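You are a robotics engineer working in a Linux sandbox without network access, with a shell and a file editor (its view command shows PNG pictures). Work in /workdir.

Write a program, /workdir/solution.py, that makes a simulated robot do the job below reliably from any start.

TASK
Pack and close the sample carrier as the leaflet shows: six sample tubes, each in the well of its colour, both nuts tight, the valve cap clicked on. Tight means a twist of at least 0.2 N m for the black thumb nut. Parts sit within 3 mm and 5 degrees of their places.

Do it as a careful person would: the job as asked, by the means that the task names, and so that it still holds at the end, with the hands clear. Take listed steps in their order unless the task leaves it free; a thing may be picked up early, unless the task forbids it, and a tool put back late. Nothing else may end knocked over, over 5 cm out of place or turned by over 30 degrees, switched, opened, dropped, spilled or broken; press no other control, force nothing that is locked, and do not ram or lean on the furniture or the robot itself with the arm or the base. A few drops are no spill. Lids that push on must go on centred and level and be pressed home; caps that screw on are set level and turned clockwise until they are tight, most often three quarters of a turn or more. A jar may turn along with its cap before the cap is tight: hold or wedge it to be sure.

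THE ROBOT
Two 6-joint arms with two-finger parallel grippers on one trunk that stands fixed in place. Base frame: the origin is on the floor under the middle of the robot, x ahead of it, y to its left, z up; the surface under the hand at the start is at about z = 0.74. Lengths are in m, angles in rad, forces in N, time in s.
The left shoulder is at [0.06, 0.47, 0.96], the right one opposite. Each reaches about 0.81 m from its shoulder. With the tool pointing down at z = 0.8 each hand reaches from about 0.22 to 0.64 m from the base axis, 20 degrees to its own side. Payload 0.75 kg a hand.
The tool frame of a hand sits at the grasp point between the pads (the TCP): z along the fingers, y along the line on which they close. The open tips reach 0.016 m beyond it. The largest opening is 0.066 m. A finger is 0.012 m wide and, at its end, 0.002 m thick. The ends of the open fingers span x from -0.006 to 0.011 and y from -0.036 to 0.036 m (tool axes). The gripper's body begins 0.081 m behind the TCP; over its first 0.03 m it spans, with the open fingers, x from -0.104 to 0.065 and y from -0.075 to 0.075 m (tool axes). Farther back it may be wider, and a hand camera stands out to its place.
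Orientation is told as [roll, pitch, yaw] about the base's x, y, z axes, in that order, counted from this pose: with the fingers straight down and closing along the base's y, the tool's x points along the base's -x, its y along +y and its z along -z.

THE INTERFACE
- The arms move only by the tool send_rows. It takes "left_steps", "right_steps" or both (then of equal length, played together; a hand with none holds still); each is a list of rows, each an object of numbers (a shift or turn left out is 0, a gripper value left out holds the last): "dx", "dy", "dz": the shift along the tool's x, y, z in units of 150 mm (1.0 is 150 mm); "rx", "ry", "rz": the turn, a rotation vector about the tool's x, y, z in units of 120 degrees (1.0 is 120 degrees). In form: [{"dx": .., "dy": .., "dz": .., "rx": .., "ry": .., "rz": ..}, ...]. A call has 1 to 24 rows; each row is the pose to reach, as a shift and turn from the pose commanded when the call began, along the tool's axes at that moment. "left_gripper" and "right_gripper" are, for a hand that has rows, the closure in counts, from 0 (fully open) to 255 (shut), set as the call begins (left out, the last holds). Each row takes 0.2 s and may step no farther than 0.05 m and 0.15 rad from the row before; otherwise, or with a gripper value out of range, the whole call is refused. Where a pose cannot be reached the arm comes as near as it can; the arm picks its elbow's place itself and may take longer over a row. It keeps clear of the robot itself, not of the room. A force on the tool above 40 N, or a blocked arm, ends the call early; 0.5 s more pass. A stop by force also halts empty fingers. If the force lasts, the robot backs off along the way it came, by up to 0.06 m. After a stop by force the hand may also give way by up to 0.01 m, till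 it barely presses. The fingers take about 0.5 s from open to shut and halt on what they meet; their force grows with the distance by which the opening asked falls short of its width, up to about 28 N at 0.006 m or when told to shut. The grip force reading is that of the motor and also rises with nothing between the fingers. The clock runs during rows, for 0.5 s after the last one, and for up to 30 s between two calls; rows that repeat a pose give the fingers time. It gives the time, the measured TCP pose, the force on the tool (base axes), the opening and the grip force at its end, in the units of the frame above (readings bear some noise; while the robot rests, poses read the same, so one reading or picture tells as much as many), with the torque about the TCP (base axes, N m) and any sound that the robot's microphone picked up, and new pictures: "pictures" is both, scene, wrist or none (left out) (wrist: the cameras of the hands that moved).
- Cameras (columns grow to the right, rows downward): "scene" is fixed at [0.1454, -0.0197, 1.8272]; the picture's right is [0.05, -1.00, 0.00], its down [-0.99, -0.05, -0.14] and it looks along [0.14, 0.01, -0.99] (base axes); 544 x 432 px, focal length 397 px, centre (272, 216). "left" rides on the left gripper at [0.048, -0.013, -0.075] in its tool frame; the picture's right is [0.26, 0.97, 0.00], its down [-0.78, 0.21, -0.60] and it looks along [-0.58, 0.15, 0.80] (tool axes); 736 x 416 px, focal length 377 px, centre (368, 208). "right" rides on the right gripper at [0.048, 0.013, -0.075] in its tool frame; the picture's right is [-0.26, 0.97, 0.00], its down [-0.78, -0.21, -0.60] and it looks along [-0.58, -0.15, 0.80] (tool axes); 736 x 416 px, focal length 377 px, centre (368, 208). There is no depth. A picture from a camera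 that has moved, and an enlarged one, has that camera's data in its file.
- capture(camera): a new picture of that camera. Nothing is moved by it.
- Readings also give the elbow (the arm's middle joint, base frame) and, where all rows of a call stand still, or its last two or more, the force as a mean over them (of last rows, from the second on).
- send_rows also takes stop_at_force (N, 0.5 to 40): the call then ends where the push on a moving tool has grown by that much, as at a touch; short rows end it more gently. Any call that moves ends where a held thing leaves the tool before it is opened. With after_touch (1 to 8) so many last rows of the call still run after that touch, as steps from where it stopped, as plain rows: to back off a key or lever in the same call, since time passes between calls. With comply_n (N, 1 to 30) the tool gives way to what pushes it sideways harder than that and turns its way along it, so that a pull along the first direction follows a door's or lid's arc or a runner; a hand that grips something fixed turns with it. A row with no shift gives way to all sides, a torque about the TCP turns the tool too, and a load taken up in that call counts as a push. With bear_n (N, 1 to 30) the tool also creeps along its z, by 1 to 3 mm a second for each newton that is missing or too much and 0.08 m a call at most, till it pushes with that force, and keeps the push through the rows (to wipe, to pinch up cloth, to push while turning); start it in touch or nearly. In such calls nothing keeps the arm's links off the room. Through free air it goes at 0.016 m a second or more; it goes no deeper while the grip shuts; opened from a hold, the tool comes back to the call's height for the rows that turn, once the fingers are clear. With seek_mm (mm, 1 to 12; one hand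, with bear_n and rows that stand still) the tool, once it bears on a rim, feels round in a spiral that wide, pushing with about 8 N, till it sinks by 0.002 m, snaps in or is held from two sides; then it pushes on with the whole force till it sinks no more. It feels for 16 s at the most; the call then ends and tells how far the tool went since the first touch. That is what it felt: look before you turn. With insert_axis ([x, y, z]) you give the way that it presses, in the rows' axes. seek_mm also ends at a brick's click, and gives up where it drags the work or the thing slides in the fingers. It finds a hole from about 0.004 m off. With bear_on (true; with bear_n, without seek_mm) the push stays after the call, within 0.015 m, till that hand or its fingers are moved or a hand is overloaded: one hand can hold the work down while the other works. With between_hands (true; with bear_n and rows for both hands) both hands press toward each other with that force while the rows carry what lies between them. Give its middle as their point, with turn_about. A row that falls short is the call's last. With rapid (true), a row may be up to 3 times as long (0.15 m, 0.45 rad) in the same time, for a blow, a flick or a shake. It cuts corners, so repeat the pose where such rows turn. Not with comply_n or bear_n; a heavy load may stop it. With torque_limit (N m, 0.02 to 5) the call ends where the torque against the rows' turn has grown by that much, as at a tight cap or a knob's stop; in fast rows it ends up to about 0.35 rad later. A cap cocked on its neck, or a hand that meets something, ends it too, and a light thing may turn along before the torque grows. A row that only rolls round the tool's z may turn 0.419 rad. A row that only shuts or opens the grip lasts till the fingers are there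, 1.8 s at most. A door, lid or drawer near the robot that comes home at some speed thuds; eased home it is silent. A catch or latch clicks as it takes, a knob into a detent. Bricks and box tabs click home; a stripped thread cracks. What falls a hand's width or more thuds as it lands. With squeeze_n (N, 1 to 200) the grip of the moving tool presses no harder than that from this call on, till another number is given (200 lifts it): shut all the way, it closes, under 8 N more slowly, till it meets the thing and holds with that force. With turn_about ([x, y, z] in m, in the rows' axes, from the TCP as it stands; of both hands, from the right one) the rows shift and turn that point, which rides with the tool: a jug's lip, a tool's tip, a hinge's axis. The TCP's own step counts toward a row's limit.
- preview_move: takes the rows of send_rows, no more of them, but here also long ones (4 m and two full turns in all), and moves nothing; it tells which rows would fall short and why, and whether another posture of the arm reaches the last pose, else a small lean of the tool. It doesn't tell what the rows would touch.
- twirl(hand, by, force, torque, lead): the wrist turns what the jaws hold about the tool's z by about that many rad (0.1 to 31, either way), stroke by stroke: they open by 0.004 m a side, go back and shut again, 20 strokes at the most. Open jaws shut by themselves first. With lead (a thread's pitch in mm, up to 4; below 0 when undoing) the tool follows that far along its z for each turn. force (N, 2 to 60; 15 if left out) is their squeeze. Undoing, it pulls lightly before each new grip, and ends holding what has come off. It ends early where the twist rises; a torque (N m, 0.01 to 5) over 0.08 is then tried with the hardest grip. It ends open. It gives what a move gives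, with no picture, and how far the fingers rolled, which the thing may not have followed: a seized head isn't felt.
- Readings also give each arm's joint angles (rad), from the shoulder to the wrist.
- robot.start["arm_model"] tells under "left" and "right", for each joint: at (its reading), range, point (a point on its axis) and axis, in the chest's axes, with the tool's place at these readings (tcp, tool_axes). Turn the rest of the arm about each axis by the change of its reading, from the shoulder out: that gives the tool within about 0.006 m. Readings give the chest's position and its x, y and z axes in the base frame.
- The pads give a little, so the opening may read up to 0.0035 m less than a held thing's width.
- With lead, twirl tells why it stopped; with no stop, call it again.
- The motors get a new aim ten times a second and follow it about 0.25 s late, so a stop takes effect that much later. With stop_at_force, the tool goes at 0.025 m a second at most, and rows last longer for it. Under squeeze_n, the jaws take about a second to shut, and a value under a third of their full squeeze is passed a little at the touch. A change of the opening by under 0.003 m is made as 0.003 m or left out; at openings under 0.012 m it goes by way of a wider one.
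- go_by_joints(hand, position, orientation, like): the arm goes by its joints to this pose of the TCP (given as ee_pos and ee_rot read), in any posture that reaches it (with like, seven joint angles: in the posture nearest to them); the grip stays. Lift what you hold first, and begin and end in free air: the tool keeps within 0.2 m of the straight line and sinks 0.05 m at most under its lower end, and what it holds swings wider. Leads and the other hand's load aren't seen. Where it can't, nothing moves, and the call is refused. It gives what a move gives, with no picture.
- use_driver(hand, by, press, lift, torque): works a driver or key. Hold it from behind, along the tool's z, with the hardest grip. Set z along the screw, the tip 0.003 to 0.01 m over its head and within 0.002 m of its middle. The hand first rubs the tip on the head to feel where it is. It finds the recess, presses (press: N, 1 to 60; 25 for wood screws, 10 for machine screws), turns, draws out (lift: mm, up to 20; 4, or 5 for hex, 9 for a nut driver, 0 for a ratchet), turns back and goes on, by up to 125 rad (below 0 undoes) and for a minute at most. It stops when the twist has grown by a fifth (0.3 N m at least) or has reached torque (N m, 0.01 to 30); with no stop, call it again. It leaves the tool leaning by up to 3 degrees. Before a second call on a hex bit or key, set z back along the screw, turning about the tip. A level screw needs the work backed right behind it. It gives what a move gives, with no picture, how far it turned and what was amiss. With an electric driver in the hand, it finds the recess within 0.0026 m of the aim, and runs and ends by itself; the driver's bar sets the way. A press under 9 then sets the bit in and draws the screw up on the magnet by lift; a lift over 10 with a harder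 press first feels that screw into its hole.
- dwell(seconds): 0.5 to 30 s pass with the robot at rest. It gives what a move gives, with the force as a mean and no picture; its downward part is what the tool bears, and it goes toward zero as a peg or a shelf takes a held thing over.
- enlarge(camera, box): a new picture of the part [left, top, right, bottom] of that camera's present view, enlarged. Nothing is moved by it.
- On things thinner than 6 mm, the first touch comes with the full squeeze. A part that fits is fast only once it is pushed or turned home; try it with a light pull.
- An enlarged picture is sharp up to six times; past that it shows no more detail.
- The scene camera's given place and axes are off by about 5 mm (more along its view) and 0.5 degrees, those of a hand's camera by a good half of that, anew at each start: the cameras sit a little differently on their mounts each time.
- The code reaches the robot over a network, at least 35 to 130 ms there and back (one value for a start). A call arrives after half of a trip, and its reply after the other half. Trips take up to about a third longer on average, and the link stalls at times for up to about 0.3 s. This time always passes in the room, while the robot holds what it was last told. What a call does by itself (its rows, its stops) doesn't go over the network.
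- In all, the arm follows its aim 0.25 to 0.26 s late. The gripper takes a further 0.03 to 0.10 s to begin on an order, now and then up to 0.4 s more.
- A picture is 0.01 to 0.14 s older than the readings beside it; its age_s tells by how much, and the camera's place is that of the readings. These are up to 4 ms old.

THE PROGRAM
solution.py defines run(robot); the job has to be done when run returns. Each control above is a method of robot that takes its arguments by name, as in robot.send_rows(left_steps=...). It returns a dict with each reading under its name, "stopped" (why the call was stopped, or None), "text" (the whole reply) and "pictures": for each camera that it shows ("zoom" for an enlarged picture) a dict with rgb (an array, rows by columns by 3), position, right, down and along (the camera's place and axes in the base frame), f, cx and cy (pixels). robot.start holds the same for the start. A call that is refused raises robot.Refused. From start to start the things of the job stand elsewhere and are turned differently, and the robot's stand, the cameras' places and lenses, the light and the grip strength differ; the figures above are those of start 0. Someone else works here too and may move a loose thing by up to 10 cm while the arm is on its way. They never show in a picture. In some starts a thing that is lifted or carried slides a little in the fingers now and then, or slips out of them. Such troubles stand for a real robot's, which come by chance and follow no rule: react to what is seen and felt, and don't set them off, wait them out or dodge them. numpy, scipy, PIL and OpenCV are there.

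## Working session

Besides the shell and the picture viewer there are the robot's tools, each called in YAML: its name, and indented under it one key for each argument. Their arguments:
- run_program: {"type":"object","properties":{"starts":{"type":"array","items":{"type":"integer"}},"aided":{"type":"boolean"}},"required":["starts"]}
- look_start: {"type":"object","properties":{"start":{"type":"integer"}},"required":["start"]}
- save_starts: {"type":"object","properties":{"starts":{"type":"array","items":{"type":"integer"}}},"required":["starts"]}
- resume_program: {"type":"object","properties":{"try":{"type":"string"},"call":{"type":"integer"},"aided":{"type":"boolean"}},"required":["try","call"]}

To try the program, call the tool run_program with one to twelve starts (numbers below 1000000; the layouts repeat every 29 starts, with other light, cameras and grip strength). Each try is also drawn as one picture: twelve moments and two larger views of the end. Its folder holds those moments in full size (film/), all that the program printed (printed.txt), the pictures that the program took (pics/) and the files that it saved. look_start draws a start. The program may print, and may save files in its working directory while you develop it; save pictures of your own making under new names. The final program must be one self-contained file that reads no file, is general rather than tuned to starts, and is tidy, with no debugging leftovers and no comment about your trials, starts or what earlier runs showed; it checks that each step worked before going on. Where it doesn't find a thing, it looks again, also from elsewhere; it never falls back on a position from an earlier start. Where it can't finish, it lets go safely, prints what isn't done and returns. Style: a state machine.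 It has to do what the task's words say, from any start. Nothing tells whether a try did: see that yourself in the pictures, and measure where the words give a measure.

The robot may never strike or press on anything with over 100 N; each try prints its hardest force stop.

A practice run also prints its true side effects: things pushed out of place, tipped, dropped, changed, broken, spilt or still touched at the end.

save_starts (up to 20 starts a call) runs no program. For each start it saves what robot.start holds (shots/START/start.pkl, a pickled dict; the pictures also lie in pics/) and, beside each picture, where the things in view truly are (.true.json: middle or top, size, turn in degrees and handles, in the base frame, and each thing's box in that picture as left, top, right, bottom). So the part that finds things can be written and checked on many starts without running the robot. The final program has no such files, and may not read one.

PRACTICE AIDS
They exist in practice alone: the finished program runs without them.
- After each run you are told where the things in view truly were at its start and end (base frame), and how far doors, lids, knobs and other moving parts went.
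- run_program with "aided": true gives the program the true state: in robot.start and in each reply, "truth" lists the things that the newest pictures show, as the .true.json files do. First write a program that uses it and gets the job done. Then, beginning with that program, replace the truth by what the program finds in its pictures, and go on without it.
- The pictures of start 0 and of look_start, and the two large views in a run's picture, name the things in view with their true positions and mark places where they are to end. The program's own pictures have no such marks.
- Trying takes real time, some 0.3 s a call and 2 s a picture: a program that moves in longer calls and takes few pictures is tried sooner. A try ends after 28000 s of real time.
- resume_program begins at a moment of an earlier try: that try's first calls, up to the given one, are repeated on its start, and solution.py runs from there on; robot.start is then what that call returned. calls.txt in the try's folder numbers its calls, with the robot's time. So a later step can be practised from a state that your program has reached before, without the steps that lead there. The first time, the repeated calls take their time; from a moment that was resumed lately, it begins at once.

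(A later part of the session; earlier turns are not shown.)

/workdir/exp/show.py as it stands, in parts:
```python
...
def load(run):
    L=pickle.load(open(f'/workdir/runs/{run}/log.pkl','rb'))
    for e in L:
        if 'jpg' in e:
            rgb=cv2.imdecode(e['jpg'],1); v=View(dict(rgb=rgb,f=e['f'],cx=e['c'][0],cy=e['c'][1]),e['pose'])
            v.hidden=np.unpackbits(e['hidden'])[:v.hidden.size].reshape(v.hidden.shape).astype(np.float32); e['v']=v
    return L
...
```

```bash
cd /workdir; cat src/e_eyes.py src/f_plan.py
```

```text
# ---------------------------------------------------------------- the cameras and their calibration

SCENE_ERROR_SIZES = np.r_[5 * MM, 5 * MM, 10 * MM, [0.5 * DEG] * 3]


class Eyes:
    """Takes pictures, and learns from sights of the wells where the cameras and hands truly are."""

    def __init__(self, link, arms):
        self.link, self.arms = link, arms
        self.blank = {name: View(picture) for name, picture in link.reply['pictures'].items()}
        self.scene_errors = np.zeros(6)
        self.sights = []

    def camera(self, name, q=None):
        if name == 'scene':
            return self.blank[name].pose @ twist(self.scene_errors)
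        arm = self.arms[name]
        return arm.tool_at(arm.q if q is None else q) @ arm.lens()

    def look(self, name, points):
        """A picture of that camera, enlarged so that it just holds the points."""
        whole = self.blank[name]
        pixels = whole.pixels(carry(whole.pose @ inv(self.camera(name)), points))
        low, high = np.clip(pixels.min(0), 0, whole.size), np.clip(pixels.max(0), 0, whole.size)
        size = whole.size * np.clip(((high - low) / whole.size).max(), 1 / 6, 1)
        return self.enlarge(name, np.clip((low + high - size) / 2, 0, whole.size - size), size)

    def enlarge(self, name, corner, size):
        box = np.round(np.r_[corner, corner + size]).astype(int).tolist()
        view = View(self.link.call('enlarge', camera=name, box=box)['pictures']['zoom'], self.camera(name))
        view.source = name, None if name == 'scene' else self.arms[name].q
        for arm in self.arms.values():
            blocks = carry(arm.pose, hand_blocks(arm.gap))
            for block in blocks[4:] if arm.side == name else [*blocks, *arm.link_blocks()]:
                view.hide(block)
        return view

    def note(self, name, view, fit):
        """Keeps a sight of the wells."""
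        spread = 0.5 * np.linalg.inv(fit.information) + np.diag(np.repeat([0.15 * MM, 0.06 * DEG], 3) ** 2)
        q = None if name == 'scene' else self.arms[name].q
        self.sights.append((name, q, inv(fit.pose) @ view.pose, np.linalg.cholesky(np.linalg.inv(spread)).T))

    def calibrate(self, base):
        """Fits the errors of both arms and of the scene camera to all sights; gives the base's pose."""
        sizes = np.r_[ERROR_SIZES, ERROR_SIZES, SCENE_ERROR_SIZES, 0.05, 0.05, 0.2]

        def unpack(scaled):
            values = scaled * sizes
            errors = dict(left=values[:18], right=values[18:36], scene=values[36:42])
            return errors, base @ upright([*values[42:44], 0], values[44])

        def misses(scaled):
            errors, placed = unpack(scaled)
            rows = [scaled]
            for name, q, camera_from_base, whiten in self.sights:
                if name == 'scene':
                    camera = self.blank[name].pose @ twist(errors[name])
                else:
                    camera = self.arms[name].tool_at(q, errors[name]) @ self.arms[name].lens(errors[name])
                rows.append(whiten @ untwist(camera_from_base @ inv(camera) @ placed))
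            return np.concatenate(rows)

        now = np.r_[self.arms['left'].errors, self.arms['right'].errors, self.scene_errors, 0, 0, 0] / sizes
        result = least_squares(misses, now, loss='soft_l1', f_scale=2.5, max_nfev=12, ftol=1e-3)
        errors, placed = unpack(result.x)
        self.scene_errors = errors['scene']
        for name, arm in self.arms.items():
            aimed = arm.joints(arm.goal)
            arm.errors = errors[name]
            arm.goal = arm.tool_at(aimed)
        self.residual = result.fun[45:].reshape(-1, 6)
        return placed


def gaze(arm, target, heading, lean, height, row=-0.3):
    """The tool pose at that height from which the hand's camera sees the target above the fingertips."""
    pose = shift(z=height) @ pointing(heading, lean)
    camera = pose @ arm.lens()
    ray = camera[:3, :3] @ [0.08 * arm.sign, row, 1]
    return shift(*target - camera[:3, 3] - ray * (target[2] - camera[2, 3]) / ray[2]) @ pose


def viewpoints(arm, target, count):
    """Tool poses, as unlike as can be, from which the hand's camera sees the target between the fingers."""
    chance, lens = np.random.default_rng(0), arm.lens()
    ray = lens[:3, :3] @ unit(np.array([0.02, -0.22, 1.0]))
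    found = []
    for _ in range(3000):
        pose = pointing(arm.heading_to(target), chance.uniform(-0.3, 0.8)) @ turn(X * chance.uniform(-0.4, 0.4))
        pose = pose @ turn(Z * chance.uniform(-2.6, 2.6))
        pose[:3, 3] = target - carry(pose, lens[:3, 3] + ray * chance.uniform(0.2, 0.34))
        clear = pose[2, 3] > 0.905 and pose[0, 3] < target[0] + 0.06
        if clear and (pose[:3, :3] @ ray)[2] < -0.6 and arm.margin(pose) > 0.1:
            found.append(pose)
        if len(found) == 150:
            break
    if not found:
        raise GiveUp(f'the {arm.side} hand cannot look at the base')
    joints = np.array([arm.joints(pose) for pose in found]) * [3, 2, 2, 2, 2, 1]
    chosen = [int(abs(joints[:, 5]).argmin())]
    while len(chosen) < min(count, len(found)):
        chosen.append(int(np.linalg.norm(joints[:, None] - joints[chosen], axis=2).min(1).argmax()))
    return [found[i] for i in sorted(chosen, key=lambda i: joints[i, 5])]



# ---------------------------------------------------------------- choosing grips

PAD = 0.012
OPEN_BY, RELEASE_BY = 0.014, 0.006
PLATFORM = np.array([[0.176 - 50, 0, 50, 0, 0.83]])
LEAFLET_SLOPE = 0.4
HEADINGS = np.arange(36) * 10 * DEG
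LEANS = np.array([-20, -10, 0, 10, 20, 30, 40, 50]) * DEG


def tool_on(part, place, heading, lean, aside=0.0):
    """The tool's pose when it holds the part upright at that place."""
    height = part.tips + (TIP - PAD) * np.cos(lean) + 0.0065 * abs(np.sin(lean))
    return upright(place, heading) @ shift(y=aside, z=height) @ pointing(0, lean) @ shift(z=-PAD)


class Site:
    """The surroundings of a place where a hand is to work on a part."""

    def __init__(self, parts, part, pose, gap):
        self.points = hand_points(gap)
        self.place = pose[:3, 3]
        posts = standing_posts(parts, part)
        apart = np.hypot(*(posts[:, :2] - self.place[:2]).T)
        self.posts = posts[apart < max(0.26, apart.min() + MM)]
        self.own = np.array([row for row in part.posts_at(pose) if row[4] < self.place[2] + part.tips] or PLATFORM)
        self.leaflet = max(parts['base'].place[0] + 0.13, self.place[0] + part.radius + 0.015)

    def room(self, arm, tool):
        """The least distance from the hand to anything else; below zero they meet."""
        points = carry(tool, self.points)
        low = points[points[:, 2] < TABLE + 0.17]
        room = (self.leaflet + LEAFLET_SLOPE * (points[:, 2] - TABLE) - points[:, 0]).min() + 0.005
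        if len(low):
            room = min(room, clearance(low, self.posts), 0.005 + clearance(low, self.own), low[:, 2].min() - TABLE + 0.005)
        if tool[0, 3] < 0.36:
            room = min(room, 0.002 + clearance(carry(arm.as_read(arm.joints(tool)), self.points), PLATFORM))
        return room

    def cost(self, arm, tool, rise):
        margin = min(arm.margin(tool), arm.margin(shift(z=rise) @ tool))
        room = self.room(arm, tool) if margin > 0 else 0
        if room < 0.5 * MM:
            return np.inf
        q = arm.joints(tool)
        return 8 * max(0.25 - margin, 0) + 3 * MM / min(room, 0.012) + 0.15 * q[5] ** 2 + 0.3 * q[3] ** 2


def standing_posts(parts, *without):
    return np.concatenate([part.posts_at(part.pose) for part in parts.values()
                           if part.pose is not None and part not in without])


@dataclass
class Plan:
    """Tool poses to take a part and to put it down."""
    arm: Arm
    take: np.ndarray
    put: np.ndarray
    cost: float


def rise_for(place):
    """How far a part goes straight up from there, or comes straight down."""
    return max(TABLE + 0.11 - place[2], 0.03)


def plan_move(parts, arm, part, goal, leans=LEANS, headings=HEADINGS):
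    """The best way for that arm to bring the part to the goal pose, or None."""
    start, end = Site(parts, part, part.pose, part.width + OPEN_BY), Site(parts, part, goal, part.width + RELEASE_BY)
    best = None
    for lean in leans:
        for aside in (GASKET_WALL, -GASKET_WALL) if part.name == 'gasket' else (0,):
            puts = [tool_on(part, end.place, heading, lean, aside) for heading in headings]
            put_costs = np.array([end.cost(arm, tool, rise_for(end.place)) for tool in puts])
            if part.name == 'bell':
                turned = yaw_of(part.pose) - yaw_of(goal)
                pairs = [(heading + turned + half, i) for i, heading in enumerate(headings) for half in (0, np.pi)]
            else:
                pairs = [(heading, put_costs.argmin()) for heading in HEADINGS]
            for heading, i in pairs:
                if put_costs[i] < np.inf:
                    take = tool_on(part, start.place, heading, lean, aside)
                    cost = start.cost(arm, take, rise_for(start.place)) + put_costs[i] + 2 * (lean - 10 * DEG) ** 2
                    if cost < (best.cost if best else np.inf):
                        best = Plan(arm, take, puts[i], cost)
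    return best


def free_spots(parts, part):
    """Places on the table between the arms, the roomiest first."""
    grid = np.array([(x, y, TABLE) for x in np.arange(0.25, 0.46, 0.01) for y in np.arange(-0.14, 0.17, 0.01)])
    posts = standing_posts(parts, part)
    room = (np.hypot(grid[:, :1] - posts[:, 0], grid[:, 1:2] - posts[:, 1]) - posts[:, 2]).min(1) - part.radius
    far = np.hypot(grid[:, 0] - 0.06, abs(grid[:, 1]) + 0.47)
    worth = np.minimum(room, 0.04) - 0.15 * np.maximum(far - 0.56, 0) - 0.3 * np.maximum(0.29 - grid[:, 0], 0)
    spots = []
    for i in np.argsort(-worth):
        if room[i] > 0.008 and len(spots) < 6 and all(flat(grid[i] - spot) > 0.035 for spot in spots):
            spots.append(grid[i])
    return spots


@dataclass
class Strokes:
    """How a hand turns a nut: from the heading clockwise by the arc."""
    arm: Arm
    lean: float
    heading: float
    arc: float
    cost: float


def plan_strokes(parts, arm, nut, goal):
    """The best strokes that the arm can make round the nut's place, or None."""
    site, step = Site(parts, nut, goal, nut.width + 0.008), 5 * DEG
    inward = np.arctan2(*(parts['base'].place - site.place)[1::-1])
    best = None
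    for lean in np.arange(-10, 45, 5) * DEG:
        run = []
        for heading in inward + np.arange(-18, 54) * step:
            tool = tool_on(nut, site.place, heading, lean)
            fits = min(arm.margin(tool), arm.margin(shift(z=0.04) @ tool)) > 0.02 and site.room(arm, tool) > 1.5 * MM
            run = run[-12:] + [heading] if fits else []
            if len(run) > 6:
                arc = heading - run[0]
                cost = 1 / arc + 2 * lean ** 2 + 0.5 * (1 - np.cos(heading - arc / 2 - inward))
                if best is None or cost < best.cost:
                    best = Strokes(arm, lean, heading, arc, cost)
    return best
```

```bash
cd /workdir; cat src/g_hand.py exp/dev.py exp/e9.py
```

```text
# ---------------------------------------------------------------- handling parts

STANDING = np.array([4 * MM, 4 * MM, 1 * MM, 0.3 * DEG, 0.3 * DEG, 3 * DEG])
BASE_SLACK = np.array([2 * MM, 2 * MM, 1 * MM, 0.25 * DEG, 0.25 * DEG, 1 * DEG])
HELD = np.array([1 * MM, 1 * MM, 1 * MM, 2 * DEG, 2 * DEG, 2 * DEG])


class Hand:
    """An arm at work, with the part that it holds."""

    def __init__(self, arm, eyes, parts):
        self.arm, self.eyes, self.parts = arm, eyes, parts
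        self.part = self.held = None

    @property
    def carried(self):
        return self.arm.pose @ self.held

    def go(self, move, *arguments, **options):
        stopped = move(*arguments, **options)
        if stopped:
            raise Setback(f'the {self.arm.side} arm was stopped: {stopped}')

    def raised(self, pose, height):
        """The pose lifted to that height, and drawn toward the shoulder if it is out of reach there."""
        pose = shift(z=max(height - pose[2, 3], 0)) @ pose
        inward = -5 * MM * spokes(self.arm.heading_to(pose[:3, 3]))
        for _ in range(12):
            if self.arm.joints(pose)[2] > JOINT_LOW[2] - 0.05:
                break
            pose = shift(*inward) @ pose
        return pose

    def travel(self, pose):
        """Up, across and down to the pose, over all that stands between."""
        arm = self.arm
        posts = np.r_[standing_posts(self.parts, self.part), PLATFORM]
        track = np.linspace(arm.goal[:2, 3], pose[:2, 3], 20)
        apart = np.linalg.norm(track[:, None] - posts[:, :2], axis=2).min(0) - posts[:, 2]
        top = posts[apart < 0.09 + (self.part.radius if self.part else 0), 4].max(initial=TABLE + 0.03)
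        bulk = hand_points(arm.gap)
        if self.part:
            bulk = np.r_[bulk, self.part.bounds(self.held, 0)]
        height = top + 0.025 - min((bulk @ end[2, :3]).min() for end in (arm.goal, pose))
        if arm.goal[2, 3] < height - 0.003:
            self.go(arm.line, self.raised(arm.goal, height), pace=0.03)
        self.go(arm.swing, self.raised(pose, height))
        if pose[2, 3] < height - 0.003:
            self.go(arm.line, pose, pace=0.025)

    def park(self):
        self.travel(shift(*self.arm.shoulder + [0.17, 0, 0.05]) @ pointing(0))

    def face(self, target, heading, lean, height):
        """Takes the camera to where it sees the target, as near to the wished pose as the arm can."""
        arm = self.arm
        tries = [(abs(turned) + 2 * abs(leant) + 4 * abs(lifted), gaze(arm, target, heading + turned, lean + leant, height + lifted))
                 for turned in np.arange(-6, 6) * 30 * DEG for leant in np.arange(-2, 4) * 10 * DEG for lifted in (0, 0.04)]
        tries = [(cost, pose) for cost, pose in tries if arm.margin(pose) > 0.03 and pose[0, 3] < max(target[0], 0.4) + 0.02]
        if not tries:
            raise Setback(f'the {arm.side} hand cannot look there')
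        self.travel(min(tries, key=lambda entry: entry[0])[1])

    def watch(self, target):
        """Looks at the target from the side, out of the other arm's way."""
        self.arm.grip(FULL_GAP, rows=1)
        self.face(target, self.arm.heading_to(target) - 15 * DEG * -self.arm.sign, 35 * DEG, target[2] + 0.17)

    def locate(self, part, window, least=0.3):
        """Finds a standing part anew in the hand's camera."""
        view = self.eyes.look(self.arm.side, part.bounds(part.pose, window + 0.005))
        moved = slide(view, part.shape, part.pose, window, 0.7 * MM)[1]
        middle = Z * part.height / 2
        place = view.on_plane(view.pixels(carry(moved, middle)), part.place[2] + middle[2]) - middle
        fit = refine([view], part.shape, upright(place, yaw_of(part.pose)), STANDING)
        keep('locate', view, name=part.name, fit=fit.pose, guess=part.pose)
        print('  locate', part.name, untwist(inv(part.pose) @ fit.pose) * UNITS, round(fit.support, 2), fit.count)
        if fit.support < least:
            raise Setback(f'the {part.name} is not where it was seen')
        part.pose = upright(fit.pose[:3, 3], yaw_of(fit.pose))

    def pick(self, part, take):
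        arm, relative = self.arm, inv(part.pose) @ take
        arm.grip(FULL_GAP, rows=1)
        heading = yaw_of(take @ DOWN)
        self.face(part.place + Z * part.height / 2, heading, 5 * DEG, max(0.885, TABLE + 2 * part.radius + part.height / 2))
        self.locate(part, 0.012)
        arm.grip(part.width + OPEN_BY, rows=1)
        self.travel(shift(z=part.height - part.tips + 0.008) @ part.pose @ relative)
        rough = part.pose
        self.locate(part, 0.003)
        if part.radius > 0.05:
            part.pose = rough
        take = part.pose @ relative
        self.go(arm.line, take, pace=0.006)
        print('  at grasp', err(arm))
        if np.linalg.norm(arm.miss(Z * PAD)) > 2 * MM:
            arm.trim += 0.7 * (arm.joints(take) - arm.q)
            arm.settle(take, [Z * PAD], 1.5 * MM)
        before = arm.pose
        gap = arm.grip(0, rows=5, squeeze_n=8 if part.name == 'gasket' else 200)
        print('  gap', round(gap * 1000, 1), err(arm))
        if not part.width - 0.006 < gap < part.width + 0.004:
            raise Setback(f'the {part.name} was not gripped')
        self.part, self.held = part, inv(before) @ part.pose
        self.held[1, 3] = inv(relative)[1, 3]
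        arm.load = part.mass
        self.go(arm.line, shift(z=0.03) @ arm.goal, pace=0.008)
        print('  lifted', err(arm))

    def study_hold(self, views):
        fit = refine(views, self.part.shape, self.carried, HELD)
        for view in views:
            keep('hold', view, name=self.part.name, fit=fit.pose, guess=self.carried)
        print('  hold', untwist(inv(self.carried) @ fit.pose) * UNITS, round(fit.support, 2), fit.count)
        self.held = inv(self.arm.pose) @ fit.pose

    def aim(self, near, goal):
        """The tool pose close to near that brings the held part to the goal."""
        pose = near @ self.held
        tool = turn(np.cross(pose[:3, 2], goal[:3, 2])) @ near
        if self.part.name == 'bell':
            tool = turn(Z * wrapped(yaw_of(goal) - yaw_of(pose), np.pi)) @ tool
        return shift(*goal[:3, 3] - (tool @ self.held)[:3, 3]) @ tool

    def let_go(self, pose):
        arm, part = self.arm, self.part
        arm.grip(arm.gap + RELEASE_BY + 0.002, rows=3)
        part.pose, self.part, arm.load = pose, None, 0.0
        self.go(arm.line, shift(z=0.03) @ arm.goal, pace=0.01)

    def put_down(self, put, spot):
        arm, goal = self.arm, shift(*spot)
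        self.travel(shift(z=0.03) @ self.aim(put, goal))
        self.study_hold([self.eyes.look(arm.side, self.part.bounds(self.carried, 0.012))])
        put = self.aim(put, goal)
        self.go(arm.line, shift(z=0.008) @ put, pace=0.008)
        self.go(arm.line, shift(z=-0.002 - arm.miss(0 * Z)[2]) @ put, pace=0.003)
        print('  put down', (self.carried[:3, 3] - spot) * 1000)
        self.let_go(upright([*self.carried[:2, 3], TABLE]))

    def see_base(self, name):
        """A picture of the base with the held part over it, and the base's pose as it shows there."""
        base = self.parts['base']
        points = np.r_[around(base.place, 0.075 if name == self.arm.side else 0.12, 0, 0.035), self.part.bounds(self.carried, 0.005)]
        view = self.eyes.look(name, points)
        clear = view.hidden.copy()
        for hull in self.part.hulls(self.carried, 3 * MM):
            view.hide(hull)
        for part in self.parts.values():
            if part.packed and part.name != 'gasket':
                for hull in part.hulls(part.pose):
                    view.hide(hull)
        fit = refine([view], base.shape, base.pose, BASE_SLACK, (3, 2, 1.2, 0.7, 0.5))
        keep('base', view, name='base', fit=fit.pose, guess=base.pose, hidden=view.hidden > 0)
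        print('  base', name, untwist(inv(base.pose) @ fit.pose) * UNITS, round(fit.support, 2), fit.count)
        view.hidden = clear
        return view, fit

    def line_up(self, put, watchers=()):
        """Measures the held part against the base; gives the tool's pose for its release."""
        sights = [self.see_base(name) for name in (*watchers, self.arm.side)]
        base = sights[0][1].pose
        for view, fit in sights:
            view.pose = base @ inv(fit.pose) @ view.pose
        self.study_hold([view for view, _ in sights])
        self.parts['base'].pose = upright([*base[:2, 3], TABLE], yaw_of(base))
        return self.aim(put, self.part.release(base))

    def seat(self, put, watchers=()):
        arm, part, base = self.arm, self.part, self.parts['base']
        depth = part.entry - (part.release(base.pose)[2, 3] - TABLE)
        put = self.aim(put, part.release(base.pose))
        self.travel(shift(z=depth + 0.012) @ put)
        for attempt in range(4):
            put = self.line_up(put, watchers)
            feet = carry(self.held, STUDS if part.name == 'bell' else [0 * Z])
            arm.settle(shift(z=depth + 0.0025) @ put, feet, part.play)
            if part.name == 'gasket':
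                self.go(arm.line, shift(z=-0.004) @ put, pace=0.002)
                print('  gasket down', err(arm))
                return
            self.go(arm.line, shift(z=depth - 0.006) @ put, pace=0.002)
            print('  entering', arm.miss(feet[0]) * 1000, err(arm))
            if arm.miss(self.held[:3, 3])[2] < 0.004:
                self.go(arm.line, shift(z=-0.003) @ put, pace=0.004)
                print('  home', arm.miss(feet[0]) * 1000, err(arm))
                return
            self.go(arm.line, shift(z=depth + 0.012) @ put, pace=0.008)
        raise Setback(f'the {part.name} does not go in')

    def press_gasket(self, bearing):
        """Pushes the gasket down with the shut fingertips, at that bearing from the block."""
        arm, base, gasket = self.arm, self.parts['base'], self.parts['gasket']
        spot = base.place + 0.0585 * spokes(bearing) + Z * (PLATE_TOP + 0.008)
        tools = [upright(spot, bearing + side) @ pointing(0, lean) @ shift(z=-TIP)
                 for side in (np.pi / 2, -np.pi / 2) for lean in LEANS]
        tool = min(tools, key=lambda tool: 8 * max(0.2 - arm.margin(tool), 0) + tilt_of(tool @ DOWN))
        arm.grip(0, rows=1)
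        self.travel(shift(z=0.02) @ tool)
        self.go(arm.line, shift(z=-0.006) @ tool, pace=0.003)
        print('  pressed', err(arm))
        self.go(arm.line, shift(z=0.03) @ tool)


import pickle,time
np.set_printoptions(precision=2,suppress=True,linewidth=200)
LOG=[]; UNITS=np.repeat([1000,1/DEG],3)
def keep(tag,view=None,**k):
    if view is not None:
        k.setdefault('hidden',view.hidden>0); k['hidden']=np.packbits(k['hidden'])
        k.update(jpg=cv2.imencode('.png',view.rgb.astype(np.uint8))[1],f=view.f,c=view.centre+.5,pose=view.pose.copy())
    LOG.append(dict(tag=tag,**k))
NAMES={'carrier base':'base','gasket ring':'gasket','desiccant cartridge':'desiccant','keeper disc':'keeper','carrier bell':'bell','sample holder':'holder'}
def from_truth(P,truth):
    nuts=['first nut','second nut']
    for t in truth:
        n=NAMES.get(t['name'],t['name'].replace('sample ',''))
        if n=='black thumb nut': n=nuts.pop(0)
        if n in P and not P[n].packed: P[n].pose=upright(t['centre'][:2]+[t['foot_top_z'][0]],t['yaw']*DEG)
def err(a): return np.r_[(a.pose[:3,3]-a.goal[:3,3])*1000,untwist(a.pose@inv(a.goal))[3:]/DEG]
def park(a): return shift(*a.shoulder+[.17,0,.05])@pointing(0)
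def sight(eyes,name,base,wide):
    v=eyes.look(name,around(base[:3,3]+Z*BLOCK_TOP,.06+wide))
    ks=(-.04,0,.04) if wide>.012 else (0,)
    sc,p=max((slide(v,well_rings,shift(*(v.eye-base[:3,3])*k)@base@turn(Z*y*70*DEG),wide+.005,.001) for k in ks for y in ks),key=lambda r:r[0])
    f=refine([v],well_rings,p,[.02]*3+[.1]*3,(2,1.2,.8,.6,.4,.4))
    if f.support>.7 and f.count>250: eyes.note(name,v,f)
    else: print('bad sight',name,f.support,f.count)
    return v,f
def ring_colours(v,pose):
    cols=np.array([np.median(sample(v.rgb,v.pixels(carry(pose,w+Z*.0334+.016*spokes(np.arange(24)*15*DEG)))),0) for w in WELLS])
    from scipy.optimize import linear_sum_assignment as lsa
    ref=np.array([(200,30,30),(230,200,30),(30,140,50),(30,70,200),(230,230,230),(240,130,20)],float)
    return lsa(-unit(ref)@unit(cols).T)[1]
def setup(robot,nl=10,nr=6):
    link=Link(robot); arms={s:Arm(link,s) for s in('left','right')}; eyes=Eyes(link,arms); P=all_parts()
    from_truth(P,robot.start['truth'])
    for a in arms.values(): a.jump(park(a))
    from_truth(P,link.call('capture',camera='scene')['truth']); base=B0=P['base'].pose
    views=[]
    for a in arms.values():
        for x in (.24,.35,.46,.57,.68):
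            lean=np.arctan2(.45*(x-.24),.4)-20*DEG; p=gaze(a,np.array([x,.13+.29*a.sign,TABLE]),-15*DEG*a.sign,lean,1.07)
            if a.margin(p)<0: print('survey margin',a.margin(p))
            a.swing(p); half=eyes.blank[a.side].size/2
            views+=[eyes.enlarge(a.side,half*[k,0],half) for k in (0,1)]
        a.swing(park(a))
    half=eyes.blank['scene'].size/2
    views+=[eyes.enlarge('scene',half*[i,j],half) for i in (0,1) for j in (0,1)]
    raw=[v.pose for v in views]
    for a,n in zip(arms.values(),(nl,nr)):
        if not n: continue
        for i,p in enumerate(viewpoints(a,base[:3,3]+Z*BLOCK_TOP,n)):
            st=a.swing(p); v,f=sight(eyes,a.side,base,.045 if i<3 else .012)
            if f.count>450 and f.support>.8:
                for c,k in zip(COLOURS,ring_colours(v,f.pose)): P[c+' tube'].station=WELLS[k]
            if i<3 or i==n-1 or i==5: base=eyes.calibrate(base)
        a.swing(park(a))
    print('resid',eyes.residual.std(0),'base',untwist(inv(B0)@base)*UNITS,'t',link.reply['time_s'])
    for p in P.values():
        if p.pose is not None: p.pose=base@inv(B0)@p.pose
    for v,r in zip(views,raw):
        v.pose=eyes.camera(*v.source); keep('survey',v,cam=v.source[0],raw=r)
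    keep('world',P={n:p.pose for n,p in P.items()})
    return link,arms,eyes,P
def run(robot):
    try: job(robot)
    finally: pickle.dump(LOG,open('log.pkl','wb'))
def save_state(name,link,arms,eyes,P):
    st=dict(arms={s:{k:v for k,v in a.__dict__.items() if k!='link'} for s,a in arms.items()},blank=getattr(link,'blank',None) or link.robot.start.get('pictures'),se=eyes.scene_errors,
        P={n:(p.pose,p.station,p.packed) for n,p in P.items()})
    pickle.dump(st,open(name+'.pkl','wb')); print('STATE',name,link.reply['time_s'])
def load_state(robot,f):
    st=pickle.load(open(f,'rb')); link=Link(robot); link.reply=dict(link.call('dwell',seconds=.5),pictures=st['blank']); link.blank=st['blank']
    arms={s:Arm(link,s) for s in('left','right')}; eyes=Eyes(link,arms); eyes.scene_errors=st['se']; P=all_parts()
    for s,a in arms.items(): a.__dict__.update(st['arms'][s])
    for n,v in st['P'].items(): P[n].pose,P[n].station,P[n].packed=v
    return link,arms,eyes,P

def truth_again(link,P,HL,HR):
    for H in (HL,HR):
        if H.part: H.part=None; H.arm.load=0
        H.arm.grip(min(H.arm.gap+.01,.066) if H.arm.gap>.003 else .04); H.arm.goal=H.arm.pose; H.arm.line(shift(z=.05)@H.arm.pose); H.park()
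    t=link.call('capture',camera='scene')['truth']; old=P['base'].pose; from_truth(P,t); B0=P['base'].pose; P['base'].pose=old
    for x in t:
        if x['tilt']>20: raise GiveUp('lying '+x['name'])
def bring(part,P,HL,HR,watch=False,H=None):
    L,R=HL.arm,HR.arm; goal=part.release(P['base'].pose); p=plan_move(P,L,part,goal)
    print('==',part.name,L.link.reply['time_s'])
    if not p or p.cost>2.5:
        for spot in free_spots(P,part):
            r=plan_move(P,R,part,shift(*spot))
            if not r: continue
            HL.park(); HR.pick(part,r.take); HR.put_down(r.put,spot); HR.park()
            p=plan_move(P,L,part,goal); break
    print('  plan lean',round(np.arcsin(-p.take[2,0])/DEG),round(p.cost,1))
    if watch: HR.watch(P['base'].place+Z*.03)
    HL.pick(part,p.take); HL.seat(p.put,('right',) if watch else ()); HL.let_go(part.home(P['base'].pose)); part.packed=True
    if part.name=='gasket':
        for k in range(4):
            v=HL.eyes.look('right',around(P['base'].place,.09,0,.06)); b=refine([v],base_shape,P['base'].pose,BASE_SLACK).pose
            shape=lambda eye:in_sight(eye,[band(eye,.0598,.0005,.0055,'green','top bottom')],[post(.051,-.01,.008)])
            f=max((refine([v],shape,part.home(b)@shift(z=h)@turn(spokes(a)*h/.07),[.5*MM,.5*MM,5*MM,.1,.1,.01]) for h in (0,.005,.009) for a in (np.arange(6)*60*DEG if h else [0])),key=lambda f:f.support)
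            rel=inv(part.home(b))@f.pose; keep('after',v,name='gasket',fit=f.pose); top=rel[2,3]+.056*tilt_of(rel); print('  gasket',rel[2,3]*1000,tilt_of(rel)/DEG,f.support,f.count)
            if top<.003: break
            HL.press_gasket(np.arctan2(-f.pose[1,2],-f.pose[0,2]))
    if watch:
        keep('after',HL.eyes.look('right',around(P['base'].place,.12,0,.06)),name=part.name,fit=part.pose); HR.park()
def job(robot):
    link,arms,eyes,P=setup(robot); HL,HR=(Hand(a,eyes,P) for a in arms.values())
    try:
        for part in list(P.values())[:10]:
            if part.name in('gasket','red tube','keeper','bell'): save_state(part.name.split()[0],link,arms,eyes,P)
            for k in range(3):
                try: bring(part,P,HL,HR,part.name in('bell','gasket')); break
                except Setback as e:
                    print('SETBACK',e)
                    if 'go in' in str(e): return
                    truth_again(link,P,HL,HR)
        HL.park(); HR.park(); save_state('nut',link,arms,eyes,P)
    except GiveUp as e: print('GIVEUP',e)
    print(' '*1500)
```

```bash
cd /workdir; cat exp/e11.py exp/e12.py exp/show.py exp/p1.py exp/p2.py; ls runs/016_start7 runs/017_start7 runs/019_start7 | head -60; ls start0 start0/pics
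```

```text
def job(robot):
    link,arms,eyes,P=load_state(robot,'/workdir/runs/016_start7/nut.pkl'); HL,HR=(Hand(a,eyes,P) for a in arms.values()); L,R=HL.arm,HR.arm
    B=P['base'].pose; near=min(STUDS,key=lambda st:flat(carry(B,st)-L.shoulder))
    nut=P['second nut']; nut.station=near; goal=nut.home(B)
    S=plan_strokes(P,L,nut,goal); print(S.lean/DEG,S.heading/DEG,S.arc/DEG,S.cost)
    p=plan_move(P,L,nut,goal,[S.lean],[S.heading])
    HR.arm.grip(FULL_GAP,rows=1); HR.face(goal[:3,3],25*DEG,45*DEG,.88)
    def W(t): 
        keep('w '+t,eyes.look('right',around(goal[:3,3],.025,.01,.04)))
    HL.pick(nut,p.take); put=HL.aim(p.put,goal); HL.travel(shift(z=.035)@put)
    v=eyes.look('left',around(goal[:3,3],.03,.01,.05)); HL.study_hold([v]); keep('stud',v,name='base',fit=B); put=HL.aim(p.put,goal)
    W('hover'); L.settle(shift(z=.0115)@put,[HL.held[:3,3]],.4*MM); W('above')
    for z in (.008,.005,.002,-.001):
        L.line(shift(z=z)@put,pace=.002); print(z,(HL.carried[:3,3]-goal[:3,3])*1000,link.reply['left_wrist_force'],link.reply.get('sound'))
    W('down'); save_state('on',link,arms,eyes,P); pickle.dump((HL.held,put,goal,S.arc),open('on2.pkl','wb'))
    for k in range(14):
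        c=HL.carried[:3,3] if k==0 else c
        top=L.goal; st=L.line(spun(top,-S.arc,goal[:3,3]))
        print(k,st,err(L),'z',round((L.pose[2,3]-put[2,3])*1000,1),link.reply['left_ft_torque'],link.reply['left_wrist_force'],L.gap,[l for l in link.reply['text'].split('\n') if 'ound' in l or 'lick' in l])
        if k%2==0: W(str(k))
        L.grip(nut.width+.006,rows=3); L.line(shift(z=.004)@put); L.grip(0,rows=4); L.line(shift(z=-.001)@put)
    L.grip(nut.width+.008,rows=3); L.line(shift(z=.05)@put); W('end')
def snd(link): return [l for l in link.reply['text'].split('\n') if not l.startswith(('left_','right_','time','chest'))]
def strokes(H,put,goal,arc,n,h,W):
    a=H.arm; link=a.link; g=a.side+'_gripper'
    for k in range(n):
        top=shift(z=h)@put
        a.send(a.aims_for(a.straight(a.goal,[top],.01)),**{g:100 if k else 255})if 0 else None
        path=[a.joints(top)]*3+a.straight(top,[spun(top,-arc*s,goal[:3,3]) for s in np.linspace(0,1,9)[1:]],.01)
        st=a.send(a.aims_for(path),torque_limit=.3,**{g:255})
        print(k,(st or '')[:150],err(a),link.reply[a.side+'_ft_torque'],link.reply[a.side+'_wrist_force'],a.gap,snd(link) if not st else '')
        h=max(h-arc/2/np.pi*MM,0); top=shift(z=h)@put
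        a.send(a.aims_for([a.joints(a.goal)]*2+a.straight(a.goal,[top],.01)),**{g:int(255*(1-.033/.066))})
        if st: W(str(k)); stops=locals().get('stops',0)+1
        if st and stops>=3: break
def job(robot):
    link,arms,eyes,P=load_state(robot,'/workdir/runs/017_start7/on.pkl'); HL,HR=(Hand(a,eyes,P) for a in arms.values()); L,R=HL.arm,HR.arm
    held,put,goal,arc=pickle.load(open('/workdir/runs/017_start7/on2.pkl','rb')); B=P['base'].pose
    L.load=0; L.jump(shift(z=.05)@put); L.line(shift(z=.003)@put,pace=.008)
    def W(t): keep('w '+t,eyes.look('right',around(goal[:3,3],.025,.01,.04)))
    strokes(HL,put,goal,arc,40,.003,W); L.line(shift(z=.05)@put); W('end'); P['second nut'].pose=goal; P['second nut'].packed=True
    HR.park()
    cap=P['valve cap']; g=cap.home(B); p=plan_move(P,L,cap,g); HL.pick(cap,p.take); put=HL.aim(p.put,g); HR.watch(g[:3,3]); HL.travel(shift(z=.035)@put)
    def W(t): keep('w '+t,eyes.look('right',around(g[:3,3],.02,.02,.03)))
    v=eyes.look('left',around(g[:3,3],.03,.02,.05)); HL.study_hold([v]); keep('stem',v,name='bell',fit=P['bell'].pose); put=HL.aim(p.put,g)
    W('hover'); L.settle(shift(z=.0125)@put,[HL.held[:3,3]],.5*MM); W('above')
    for z in (.008,.004,0,-.003,-.006,-.009,-.012,-.016,-.02):
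        st=L.line(shift(z=z)@put,pace=.002); print(z,st,(HL.carried[:3,3]-g[:3,3])*1000,link.reply['left_wrist_force'],snd(link))
        if 'lick' in link.reply['text'] or st: break
    W('down'); L.line(shift(z=.001)@put); HL.let_go(g); W('free'); cap.packed=True; HL.park(); HR.park(); save_state('capped',link,arms,eyes,P); print(list(link.reply))
# usage: show.py run filter [cols] ; filter is a python expr on e,i
from t1 import *
def load(run):
    L=pickle.load(open(f'/workdir/runs/{run}/log.pkl','rb'))
    for e in L:
        if 'jpg' in e:
            rgb=cv2.imdecode(e['jpg'],1); v=View(dict(rgb=rgb,f=e['f'],cx=e['c'][0],cy=e['c'][1]),e['pose'])
            v.hidden=np.unpackbits(e['hidden'])[:v.hidden.size].reshape(v.hidden.shape).astype(np.float32); e['v']=v
    return L
P=all_parts()
def over(e,dim=True):
    v=e['v']; sets=[]
    if e.get('fit') is not None and P[e['name']].shape: sets=[(traced(v,P[e['name']].shape,e['fit'])[1],(0,255,255))]
    h=v.hidden; v.hidden=h*0; im=draw(v,sets); v.hidden=h
    cs,_=cv2.findContours(np.uint8(h>0),cv2.RETR_LIST,cv2.CHAIN_APPROX_SIMPLE); cv2.drawContours(im,cs,-1,(255,0,255),1)
    cv2.putText(im,f"{e['i']} {e['tag']} {e.get('name','')}",(5,20),0,.7,(255,255,0),2); return im
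if __name__=='__main__':
    ims=[]
    for run in sys.argv[1].split(','):
        L=load(run)
        for i,e in enumerate(L):
            e['i']=i; tag=e['tag']; name=e.get('name',''); n=len(L)
            if 'v' in e and eval(sys.argv[2]): ims.append(over(e))
    print(len(ims)); sheet(ims[:int(sys.argv[4]) if len(sys.argv)>4 else 12],int(sys.argv[3]) if len(sys.argv)>3 else 3,W=1800)
from t1 import *
exec(open('/workdir/src/f_plan.py').read())
import json
TR=json.load(open('/workdir/truth.json'))
class FA(Arm):
    def __init__(s,side): s.side=side; s.sign=1 if side=='left' else -1; s.shoulder=np.array([.06,.47*s.sign,.96]); s.errors=np.zeros(18)
L,R=FA('left'),FA('right')
NAMES={'carrier base':'base','gasket ring':'gasket','desiccant cartridge':'desiccant','keeper disc':'keeper','carrier bell':'bell','sample holder':'holder'}
def world(s):
    P=all_parts(); nuts=['first nut','second nut']
    for t in TR[str(s)]:
        n=NAMES.get(t['name'],t['name'].replace('sample ',''))
        if n=='black thumb nut': n=nuts.pop(0)
        if n in P: P[n].pose=upright(t['centre'][:2]+[t['foot_top_z'][0]],t['yaw']*DEG)
    for c,k in zip(('yellow','green','blue','white','orange','red'),(1,2,3,4,5,0)): P[c+' tube'].station=WELLS[k]
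    return P
def desc(p):
    h=lambda T:round(np.arctan2(-T[1,0],-T[0,0])/DEG)
    return '%s l%d h%d/%d c%.1f'%(p.arm.side[0],round(np.arcsin(p.take[2,0]*-1)/DEG),h(p.take),h(p.put),p.cost) if p else 'NONE'
if __name__=='__main__':
  for s in map(int,sys.argv[1:]):
    P=world(s); out=[]; t0=time.time()
    for part in list(P.values())[:13]:
        if 'nut' in part.name or part.pose is None: continue
        goal=part.release(P['base'].pose); p=plan_move(P,L,part,goal); txt=''
        if not p or p.cost>2.5:
            opts=[]
            for spot in free_spots(P,part):
                r=plan_move(P,R,part,shift(*spot)); 
                if not r: continue
                old=part.pose; part.pose=shift(*spot); q=plan_move(P,L,part,goal); part.pose=old
                if q: txt=desc(r)+' @%.2f,%.2f '%tuple(spot[:2]); p=q; break
        if not p or p.cost>3 or (txt and r.cost>3): out.append(part.name+': '+txt+desc(p))
        part.pose=part.home(P['base'].pose)
    print(s,'%.0fs'%(time.time()-t0),' | '.join(out),flush=True)
from p1 import *
# stroke ranges for nuts
for s in map(int,sys.argv[1:]):
    P=world(s); B=P['base'].pose
    for part in list(P.values())[:13]:
        if 'nut' not in part.name and 'cap' not in part.name: part.pose=part.home(B)
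    nut=P['first nut']; out=[]
    for st in sorted(STUDS,key=lambda st:flat(carry(B,st)-L.shoulder)):
        nut.station=st; goal=nut.home(B); site=Site(P,nut,goal,nut.width+.007); inward=np.arctan2(*(B[:3,3]-goal[:3,3])[1::-1])
        txt='L%.2f R%.2f'%(flat(goal[:3,3]-L.shoulder),flat(goal[:3,3]-R.shoulder))
        for a in (L,R):
            best=None
            for lean in np.arange(-20,55,5):
                hs=np.arange(-90,270,5)
                ok=[ (a.margin(t:=tool_on(nut,goal[:3,3],inward+h*DEG,lean*DEG))>0 and site.room(a,t)>.001) for h in hs]
                run=0
                for i,o in enumerate(ok):
                    run=run+1 if o else 0
                    sc=min(run*5-5,60)-abs(lean)*.5
                    if run>1 and (best is None or sc>best[0]): best=(sc,lean,hs[i]-run*5+5,hs[i])
            txt+=' %s:%s'%(a.side[0],'l%d[%d,%d]'%best[1:] if best else '-')
        out.append(txt)
    print(s,' || '.join(out),flush=True)
runs/016_start7:
bell.pkl
calls.txt
film
film.png
gasket.pkl
keeper.pkl
log.pkl
nut.pkl
pics
printed.txt
red.pkl
solution.py

runs/017_start7:
calls.txt
film
film.png
log.pkl
on.pkl
on2.pkl
pics
printed.txt
solution.py

runs/019_start7:
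calls.txt
capped.pkl
film
film.png
log.pkl
pics
printed.txt
solution.py
start0:
pics

start0/pics:
000_left.json
000_left.png
000_right.json
000_right.png
000_scene.json
000_scene.png
```

View /workdir/start0/pics/000_scene.png

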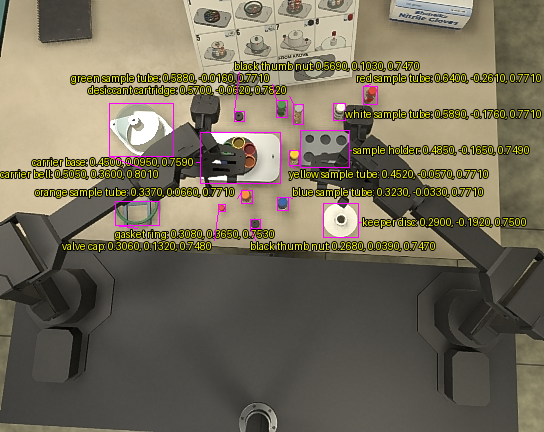

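```bash
cd /workdir; cat exp/t1.py; python3 - <<'E'
import json
T=json.load(open('truth.json'))
for t in T['7']: print(t)
E
ls v shots | head -80; tail -40 runs/019_start7/printed.txt | cut -c1-250
```

```text
import sys,pickle,time; sys.path.insert(0,'/workdir/exp')
exec(''.join(open(f'/workdir/src/{n}.py').read() for n in('a_head','b_arm','c_vision','d_parts')))
np.set_printoptions(precision=2,suppress=True,linewidth=200)
from PIL import Image
def draw(v,sets,scale=1):
    im=cv2.resize(v.rgb.astype(np.uint8),None,fx=scale,fy=scale,interpolation=cv2.INTER_CUBIC)
    im[cv2.resize(v.hidden,im.shape[1::-1])>0]//=2
    for uv,c in sets:
        for u in uv:
            if np.isfinite(u).all() and abs(u).max()<5000: cv2.circle(im,(int(round(((u[0]+.5)*scale-.5)*16)),int(round(((u[1]+.5)*scale-.5)*16))),14,c,-1,cv2.LINE_AA,4)
    return im
def sheet(ims,n,f='/workdir/v/a.png',W=2000):
    h=max(i.shape[0] for i in ims);w=max(i.shape[1] for i in ims); M=np.zeros((h*((len(ims)+n-1)//n),w*n,3),np.uint8)
    for k,i in enumerate(ims): M[k//n*h:k//n*h+i.shape[0],k%n*w:k%n*w+i.shape[1]]=i
    if M.shape[1]>W: M=cv2.resize(M,None,fx=W/M.shape[1],fy=W/M.shape[1],interpolation=cv2.INTER_AREA)
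    Image.fromarray(M).save(f)
if __name__=='__main__':
  for s in (0,1,8):
    L=pickle.load(open(f'/workdir/runs/006_start{s}/log.pkl','rb'))
    t=[t for t in L[0]['rep']['truth'] if t['name']=='carrier base'][0]; B=upright(t['centre'][:2]+[TABLE],t['yaw']*DEG)
    class R: start=L[0]['rep']
    link=Link(R); out=[]
    for e in L:
        if e['tag']!='view': continue
        link.reply=e['at']; a=Arm(link,e['cam']); pic=e['rep']['pictures']['zoom']; v=View(pic,a.pose@a.lens()); v0=View(pic)
        t0=time.time()
        sc,p=max((slide(v,well_rings,shift(*(v.eye-B[:3,3])*k)@B@turn(Z*y*DEG),.04,.001) for k in(-.04,0,.04) for y in(-3,0,3)),key=lambda r:r[0])
        f=refine([v],well_rings,p,[.02]*3+[.1]*3,(2,1.2,.8,.6,.4,.4))
        out.append((round(sc),round(f.support,2),round(time.time()-t0,1)))
    print(out, untwist(inv(v0.pose)@v.pose)*1000)
{'name': 'carrier base', 'centre': [0.455, 0.162, 0.759], 'size': [0.228, 0.136, 0.038], 'yaw': -91.0, 'tilt': 0, 'foot_top_z': [0.74, 0.778], 'box': [565, 13, 736, 123]}
{'name': 'gasket ring', 'centre': [0.304, 0.37, 0.753], 'size': [0.12, 0.12, 0.006], 'yaw': -72.0, 'tilt': 0, 'foot_top_z': [0.75, 0.756]}
{'name': 'desiccant cartridge', 'centre': [0.314, 0.046, 0.782], 'size': [0.022, 0.022, 0.084], 'yaw': 43.0, 'tilt': 0, 'foot_top_z': [0.74, 0.824]}
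{'name': 'keeper disc', 'centre': [0.329, -0.078, 0.75], 'size': [0.094, 0.094, 0.019], 'yaw': 10.0, 'tilt': 0, 'foot_top_z': [0.74, 0.759], 'box': [356, 0, 469, 83]}
{'name': 'carrier bell', 'centre': [0.502, 0.466, 0.801], 'size': [0.218, 0.128, 0.121], 'yaw': -72.0, 'tilt': 0, 'foot_top_z': [0.74, 0.861]}
{'name': 'red sample tube', 'centre': [0.267, 0.141, 0.771], 'size': [0.027, 0.027, 0.062], 'yaw': 61.0, 'tilt': 0, 'foot_top_z': [0.74, 0.802]}
{'name': 'yellow sample tube', 'centre': [0.568, -0.262, 0.771], 'size': [0.027, 0.027, 0.062], 'yaw': 41.0, 'tilt': 0, 'foot_top_z': [0.74, 0.802], 'box': [283, 267, 312, 319]}
{'name': 'green sample tube', 'centre': [0.581, -0.104, 0.771], 'size': [0.027, 0.027, 0.062], 'yaw': 173.0, 'tilt': 0, 'foot_top_z': [0.74, 0.802], 'box': [418, 248, 449, 301]}
{'name': 'blue sample tube', 'centre': [0.553, 0.012, 0.771], 'size': [0.027, 0.027, 0.062], 'yaw': 2.0, 'tilt': 0, 'foot_top_z': [0.74, 0.802], 'box': [516, 214, 541, 257]}
{'name': 'white sample tube', 'centre': [0.323, -0.168, 0.771], 'size': [0.027, 0.027, 0.062], 'yaw': -4.0, 'tilt': 0, 'foot_top_z': [0.74, 0.802], 'box': [281, 29, 323, 76]}
{'name': 'orange sample tube', 'centre': [0.586, 0.146, 0.771], 'size': [0.027, 0.027, 0.062], 'yaw': 177.0, 'tilt': 0, 'foot_top_z': [0.74, 0.802], 'box': [652, 231, 703, 258]}
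{'name': 'black thumb nut', 'centre': [0.586, 0.209, 0.747], 'size': [0.026, 0.025, 0.014], 'yaw': 39.0, 'tilt': 0, 'foot_top_z': [0.74, 0.754]}
{'name': 'black thumb nut', 'centre': [0.319, 0.182, 0.747], 'size': [0.026, 0.025, 0.014], 'yaw': 170.0, 'tilt': 0, 'foot_top_z': [0.74, 0.754]}
{'name': 'valve cap', 'centre': [0.248, 0.205, 0.748], 'size': [0.017, 0.017, 0.016], 'yaw': 6.0, 'tilt': 0, 'foot_top_z': [0.74, 0.756]}
{'name': 'purple sample tube', 'centre': [0.459, -0.181, 0.775], 'size': [0.027, 0.027, 0.062], 'yaw': -61.0, 'tilt': 0, 'foot_top_z': [0.744, 0.806], 'box': [322, 179, 352, 228]}
{'name': 'sample holder', 'centre': [0.485, -0.115, 0.749], 'size': [0.18, 0.1, 0.018], 'yaw': -90.0, 'tilt': 0, 'foot_top_z': [0.74, 0.758], 'box': [309, 129, 498, 253]}
shots:
0
1
10
11
12
13
14
15
16
17
18
19
2
20
21
22
23
24
25
26
27
28
29
3
30
31
4
5
58
59
6
7
8
9

v:
a.png
b.png
lay.png
sheet0.png
sheet1.png
sheet2.png
23  [-3.17 -1.04  0.92  0.12  0.79  0.2 ] [-0.11, -0.22, 0.17] [-11.0, 3.7, 4.5] 0.0243 ["left joints allow a turn about the tool's z of: [1.222, -4.712]"]
24  [-2.78 -0.98  0.78  0.17  0.93 -0.09] [-0.22, -0.11, 0.15] [-10.3, 4.8, 4.7] 0.0239 ["left joints allow a turn about the tool's z of: [1.222, -4.712]"]
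25  [-2.28 -0.28  0.66  0.09  0.57  0.12] [-0.06, -0.03, 0.12] [-11.5, 3.9, 6.0] 0.0251 ["left joints allow a turn about the tool's z of: [1.222, -4.712]"]
26  [-2.77 -1.26  0.06  0.18  0.51  0.03] [-0.12, -0.14, 0.17] [-10.5, 3.7, 4.4] 0.0243 ["left joints allow a turn about the tool's z of: [1.222, -4.712]"]
27  [-2.29 -0.4  -0.19  0.13  0.68 -0.01] [-0.21, -0.13, 0.15] [-10.6, 4.2, 2.8] 0.0239 ["left joints allow a turn about the tool's z of: [1.222, -4.712]"]
28  [-2.04 -0.36  0.46  0.1   0.62  0.01] [-0.22, -0.13, 0.13] [-9.4, 2.0, 2.0] 0.0251 ["left joints allow a turn about the tool's z of: [1.222, -4.712]"]
29  [-1.9  -0.42  0.5   0.07  0.53  0.13] [-0.17, -0.14, 0.18] [-10.2, 3.8, 4.0] 0.0243 ["left joints allow a turn about the tool's z of: [1.222, -4.712]"]
30  [-1.62 -0.01  0.51  0.21  0.63  0.34] [0.13, 0.07, 0.1] [-9.8, 2.9, 3.7] 0.0239 ["left joints allow a turn about the tool's z of: [1.222, -4.712]"]
31  [-1.56  0.42  0.09  0.12  0.63  0.22] [0.06, 0.08, 0.15] [-7.1, 1.1, 1.2] 0.0251 ["left joints allow a turn about the tool's z of: [1.222, -4.712]"]
32  [-1.55  0.42  0.55  0.19  0.58  0.23] [-0.14, -0.13, 0.12] [-8.3, 3.6, 3.5] 0.0243 ["left joints allow a turn about the tool's z of: [1.222, -4.712]"]
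33  [-0.96  0.96  0.39  0.13  0.43  0.52] [-0.18, -0.13, 0.06] [-8.9, 2.6, 1.7] 0.0243 ["left joints allow a turn about the tool's z of: [1.222, -4.712]"]
34  [-0.57  1.28  0.68  0.24  0.82  0.04] [0.09, 0.1, 0.07] [-8.6, 3.4, 4.7] 0.0251 ["left joints allow a turn about the tool's z of: [1.222, -4.712]"]
35  [-0.86  0.97  0.7   0.1   0.61  0.32] [-0.23, -0.07, 0.23] [-9.9, 4.2, 4.2] 0.0239 ["left joints allow a turn about the tool's z of: [1.222, -4.712]"]
36  [-0.51  1.95  0.74  0.23  0.46  0.66] [-0.04, -0.14, 0.13] [-9.0, 3.2, 2.4] 0.0247 ["left joints allow a turn about the tool's z of: [1.222, -4.712]"]
37  [-0.08  2.08  0.5   0.05  0.51  0.64] [-0.01, -0.04, 0.12] [-9.0, 3.5, 4.3] 0.0247 ["left joints allow a turn about the tool's z of: [1.222, -4.712]"]
38  [0.23 2.37 0.98 0.17 0.34 0.76] [-0.07, 0.02, 0.11] [-8.4, 3.4, 5.2] 0.0239 ["left joints allow a turn about the tool's z of: [1.222, -4.712]"]
39  [0.56 2.75 0.59 0.13 0.42 0.38] [-0.19, -0.26, 0.15] [-8.3, 2.9, 0.9] 0.0247 ["left joints allow a turn about the tool's z of: [1.222, -4.712]"]
  locate valve cap [ 0.28 -0.58  0.08 -0.02 -0.01  0.  ] 1.0 43
  locate valve cap [ 0.17 -0.11  0.36 -0.03 -0.05 -0.  ] 1.0 43
  at grasp [ 1.26  1.07 -0.19 -0.02 -0.05  0.01]
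  gap 16.0 [ 1.36  1.35 -0.28 -0.06  0.06 -0.02]
  lifted [ 2.19  0.39  0.32  0.05  0.15 -0.24]
  hold [ 0.29 -0.15 -0.31  0.01 -0.62  0.  ] 1.0 15
   settle [ 1.35 -0.56  0.47] [ 1.62  2.65 -6.2  -2.04  1.03  2.48]
   settle [1.07 0.51 1.64] [-0.05 -3.77  0.82  5.08 -2.28 -1.52]
   settle [-1.02 -1.63 -0.73] [-3.52  3.63 -3.75 -0.71  2.88 -1.52]
   settle [1.1  1.61 1.07] [ 3.36 -1.46 -1.17  1.24  2.58  0.48]
   settle [1.06 0.45 0.82] [ 1.32 -0.95 -1.18  1.61 -0.67  0.48]
   settle [-1.19 -1.99 -0.97] [-4.33  6.32 -7.56 -0.63  6.71 -4.52]
0.008 None [-0.23 -2.63 10.95] [4.1, -3.2, 10.6] ["left joints allow a turn about the tool's z of: [2.967, -2.967]"]
0.004 None [ 0.14 -2.98 10.75] [3.4, -3.4, 11.9] ["left joints allow a turn about the tool's z of: [2.967, -2.967]"]
0 None [ 0.57 -3.39 10.51] [-0.2, 0.1, 15.0] ["left joints allow a turn about the tool's z of: [2.967, -2.967]"]
-0.003 None [ 0.85 -3.49 10.43] [0.3, 1.2, 17.8] ["left joints allow a turn about the tool's z of: [2.967, -2.967]"]
-0.006 None [ 0.96 -3.57 10.42] [-0.7, 0.8, 19.7] ["left joints allow a turn about the tool's z of: [2.967, -2.967]"]
-0.009 None [ 1.29 -3.79 10.24] [-2.3, 1.0, 23.7] ["left joints allow a turn about the tool's z of: [2.967, -2.967]"]
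-0.012 None [ 1.39 -3.97 10.1 ] [-2.2, 2.0, 25.6] ["left joints allow a turn about the tool's z of: [2.967, -2.967]"]
-0.016 None [ 1.68 -4.16  9.97] [-3.7, 3.1, 29.7] ["left joints allow a turn about the tool's z of: [2.967, -2.967]"]
-0.02 None [ 1.93 -4.39  9.91] [-4.8, 3.0, 33.9] ["left joints allow a turn about the tool's z of: [2.967, -2.967]"]
STATE capped 1187.1
['stopped', 'text', 'time_s', 'left_ee_pos', 'left_ee_rot', 'left_wrist_force', 'left_ft_torque', 'left_finger_gap', 'left_gripper_force', 'left_joint angles', 'left_elbow', 'right_ee_pos', 'right_ee_rot', 'right_wrist_force', 'right_ft_torque', 'rig
```

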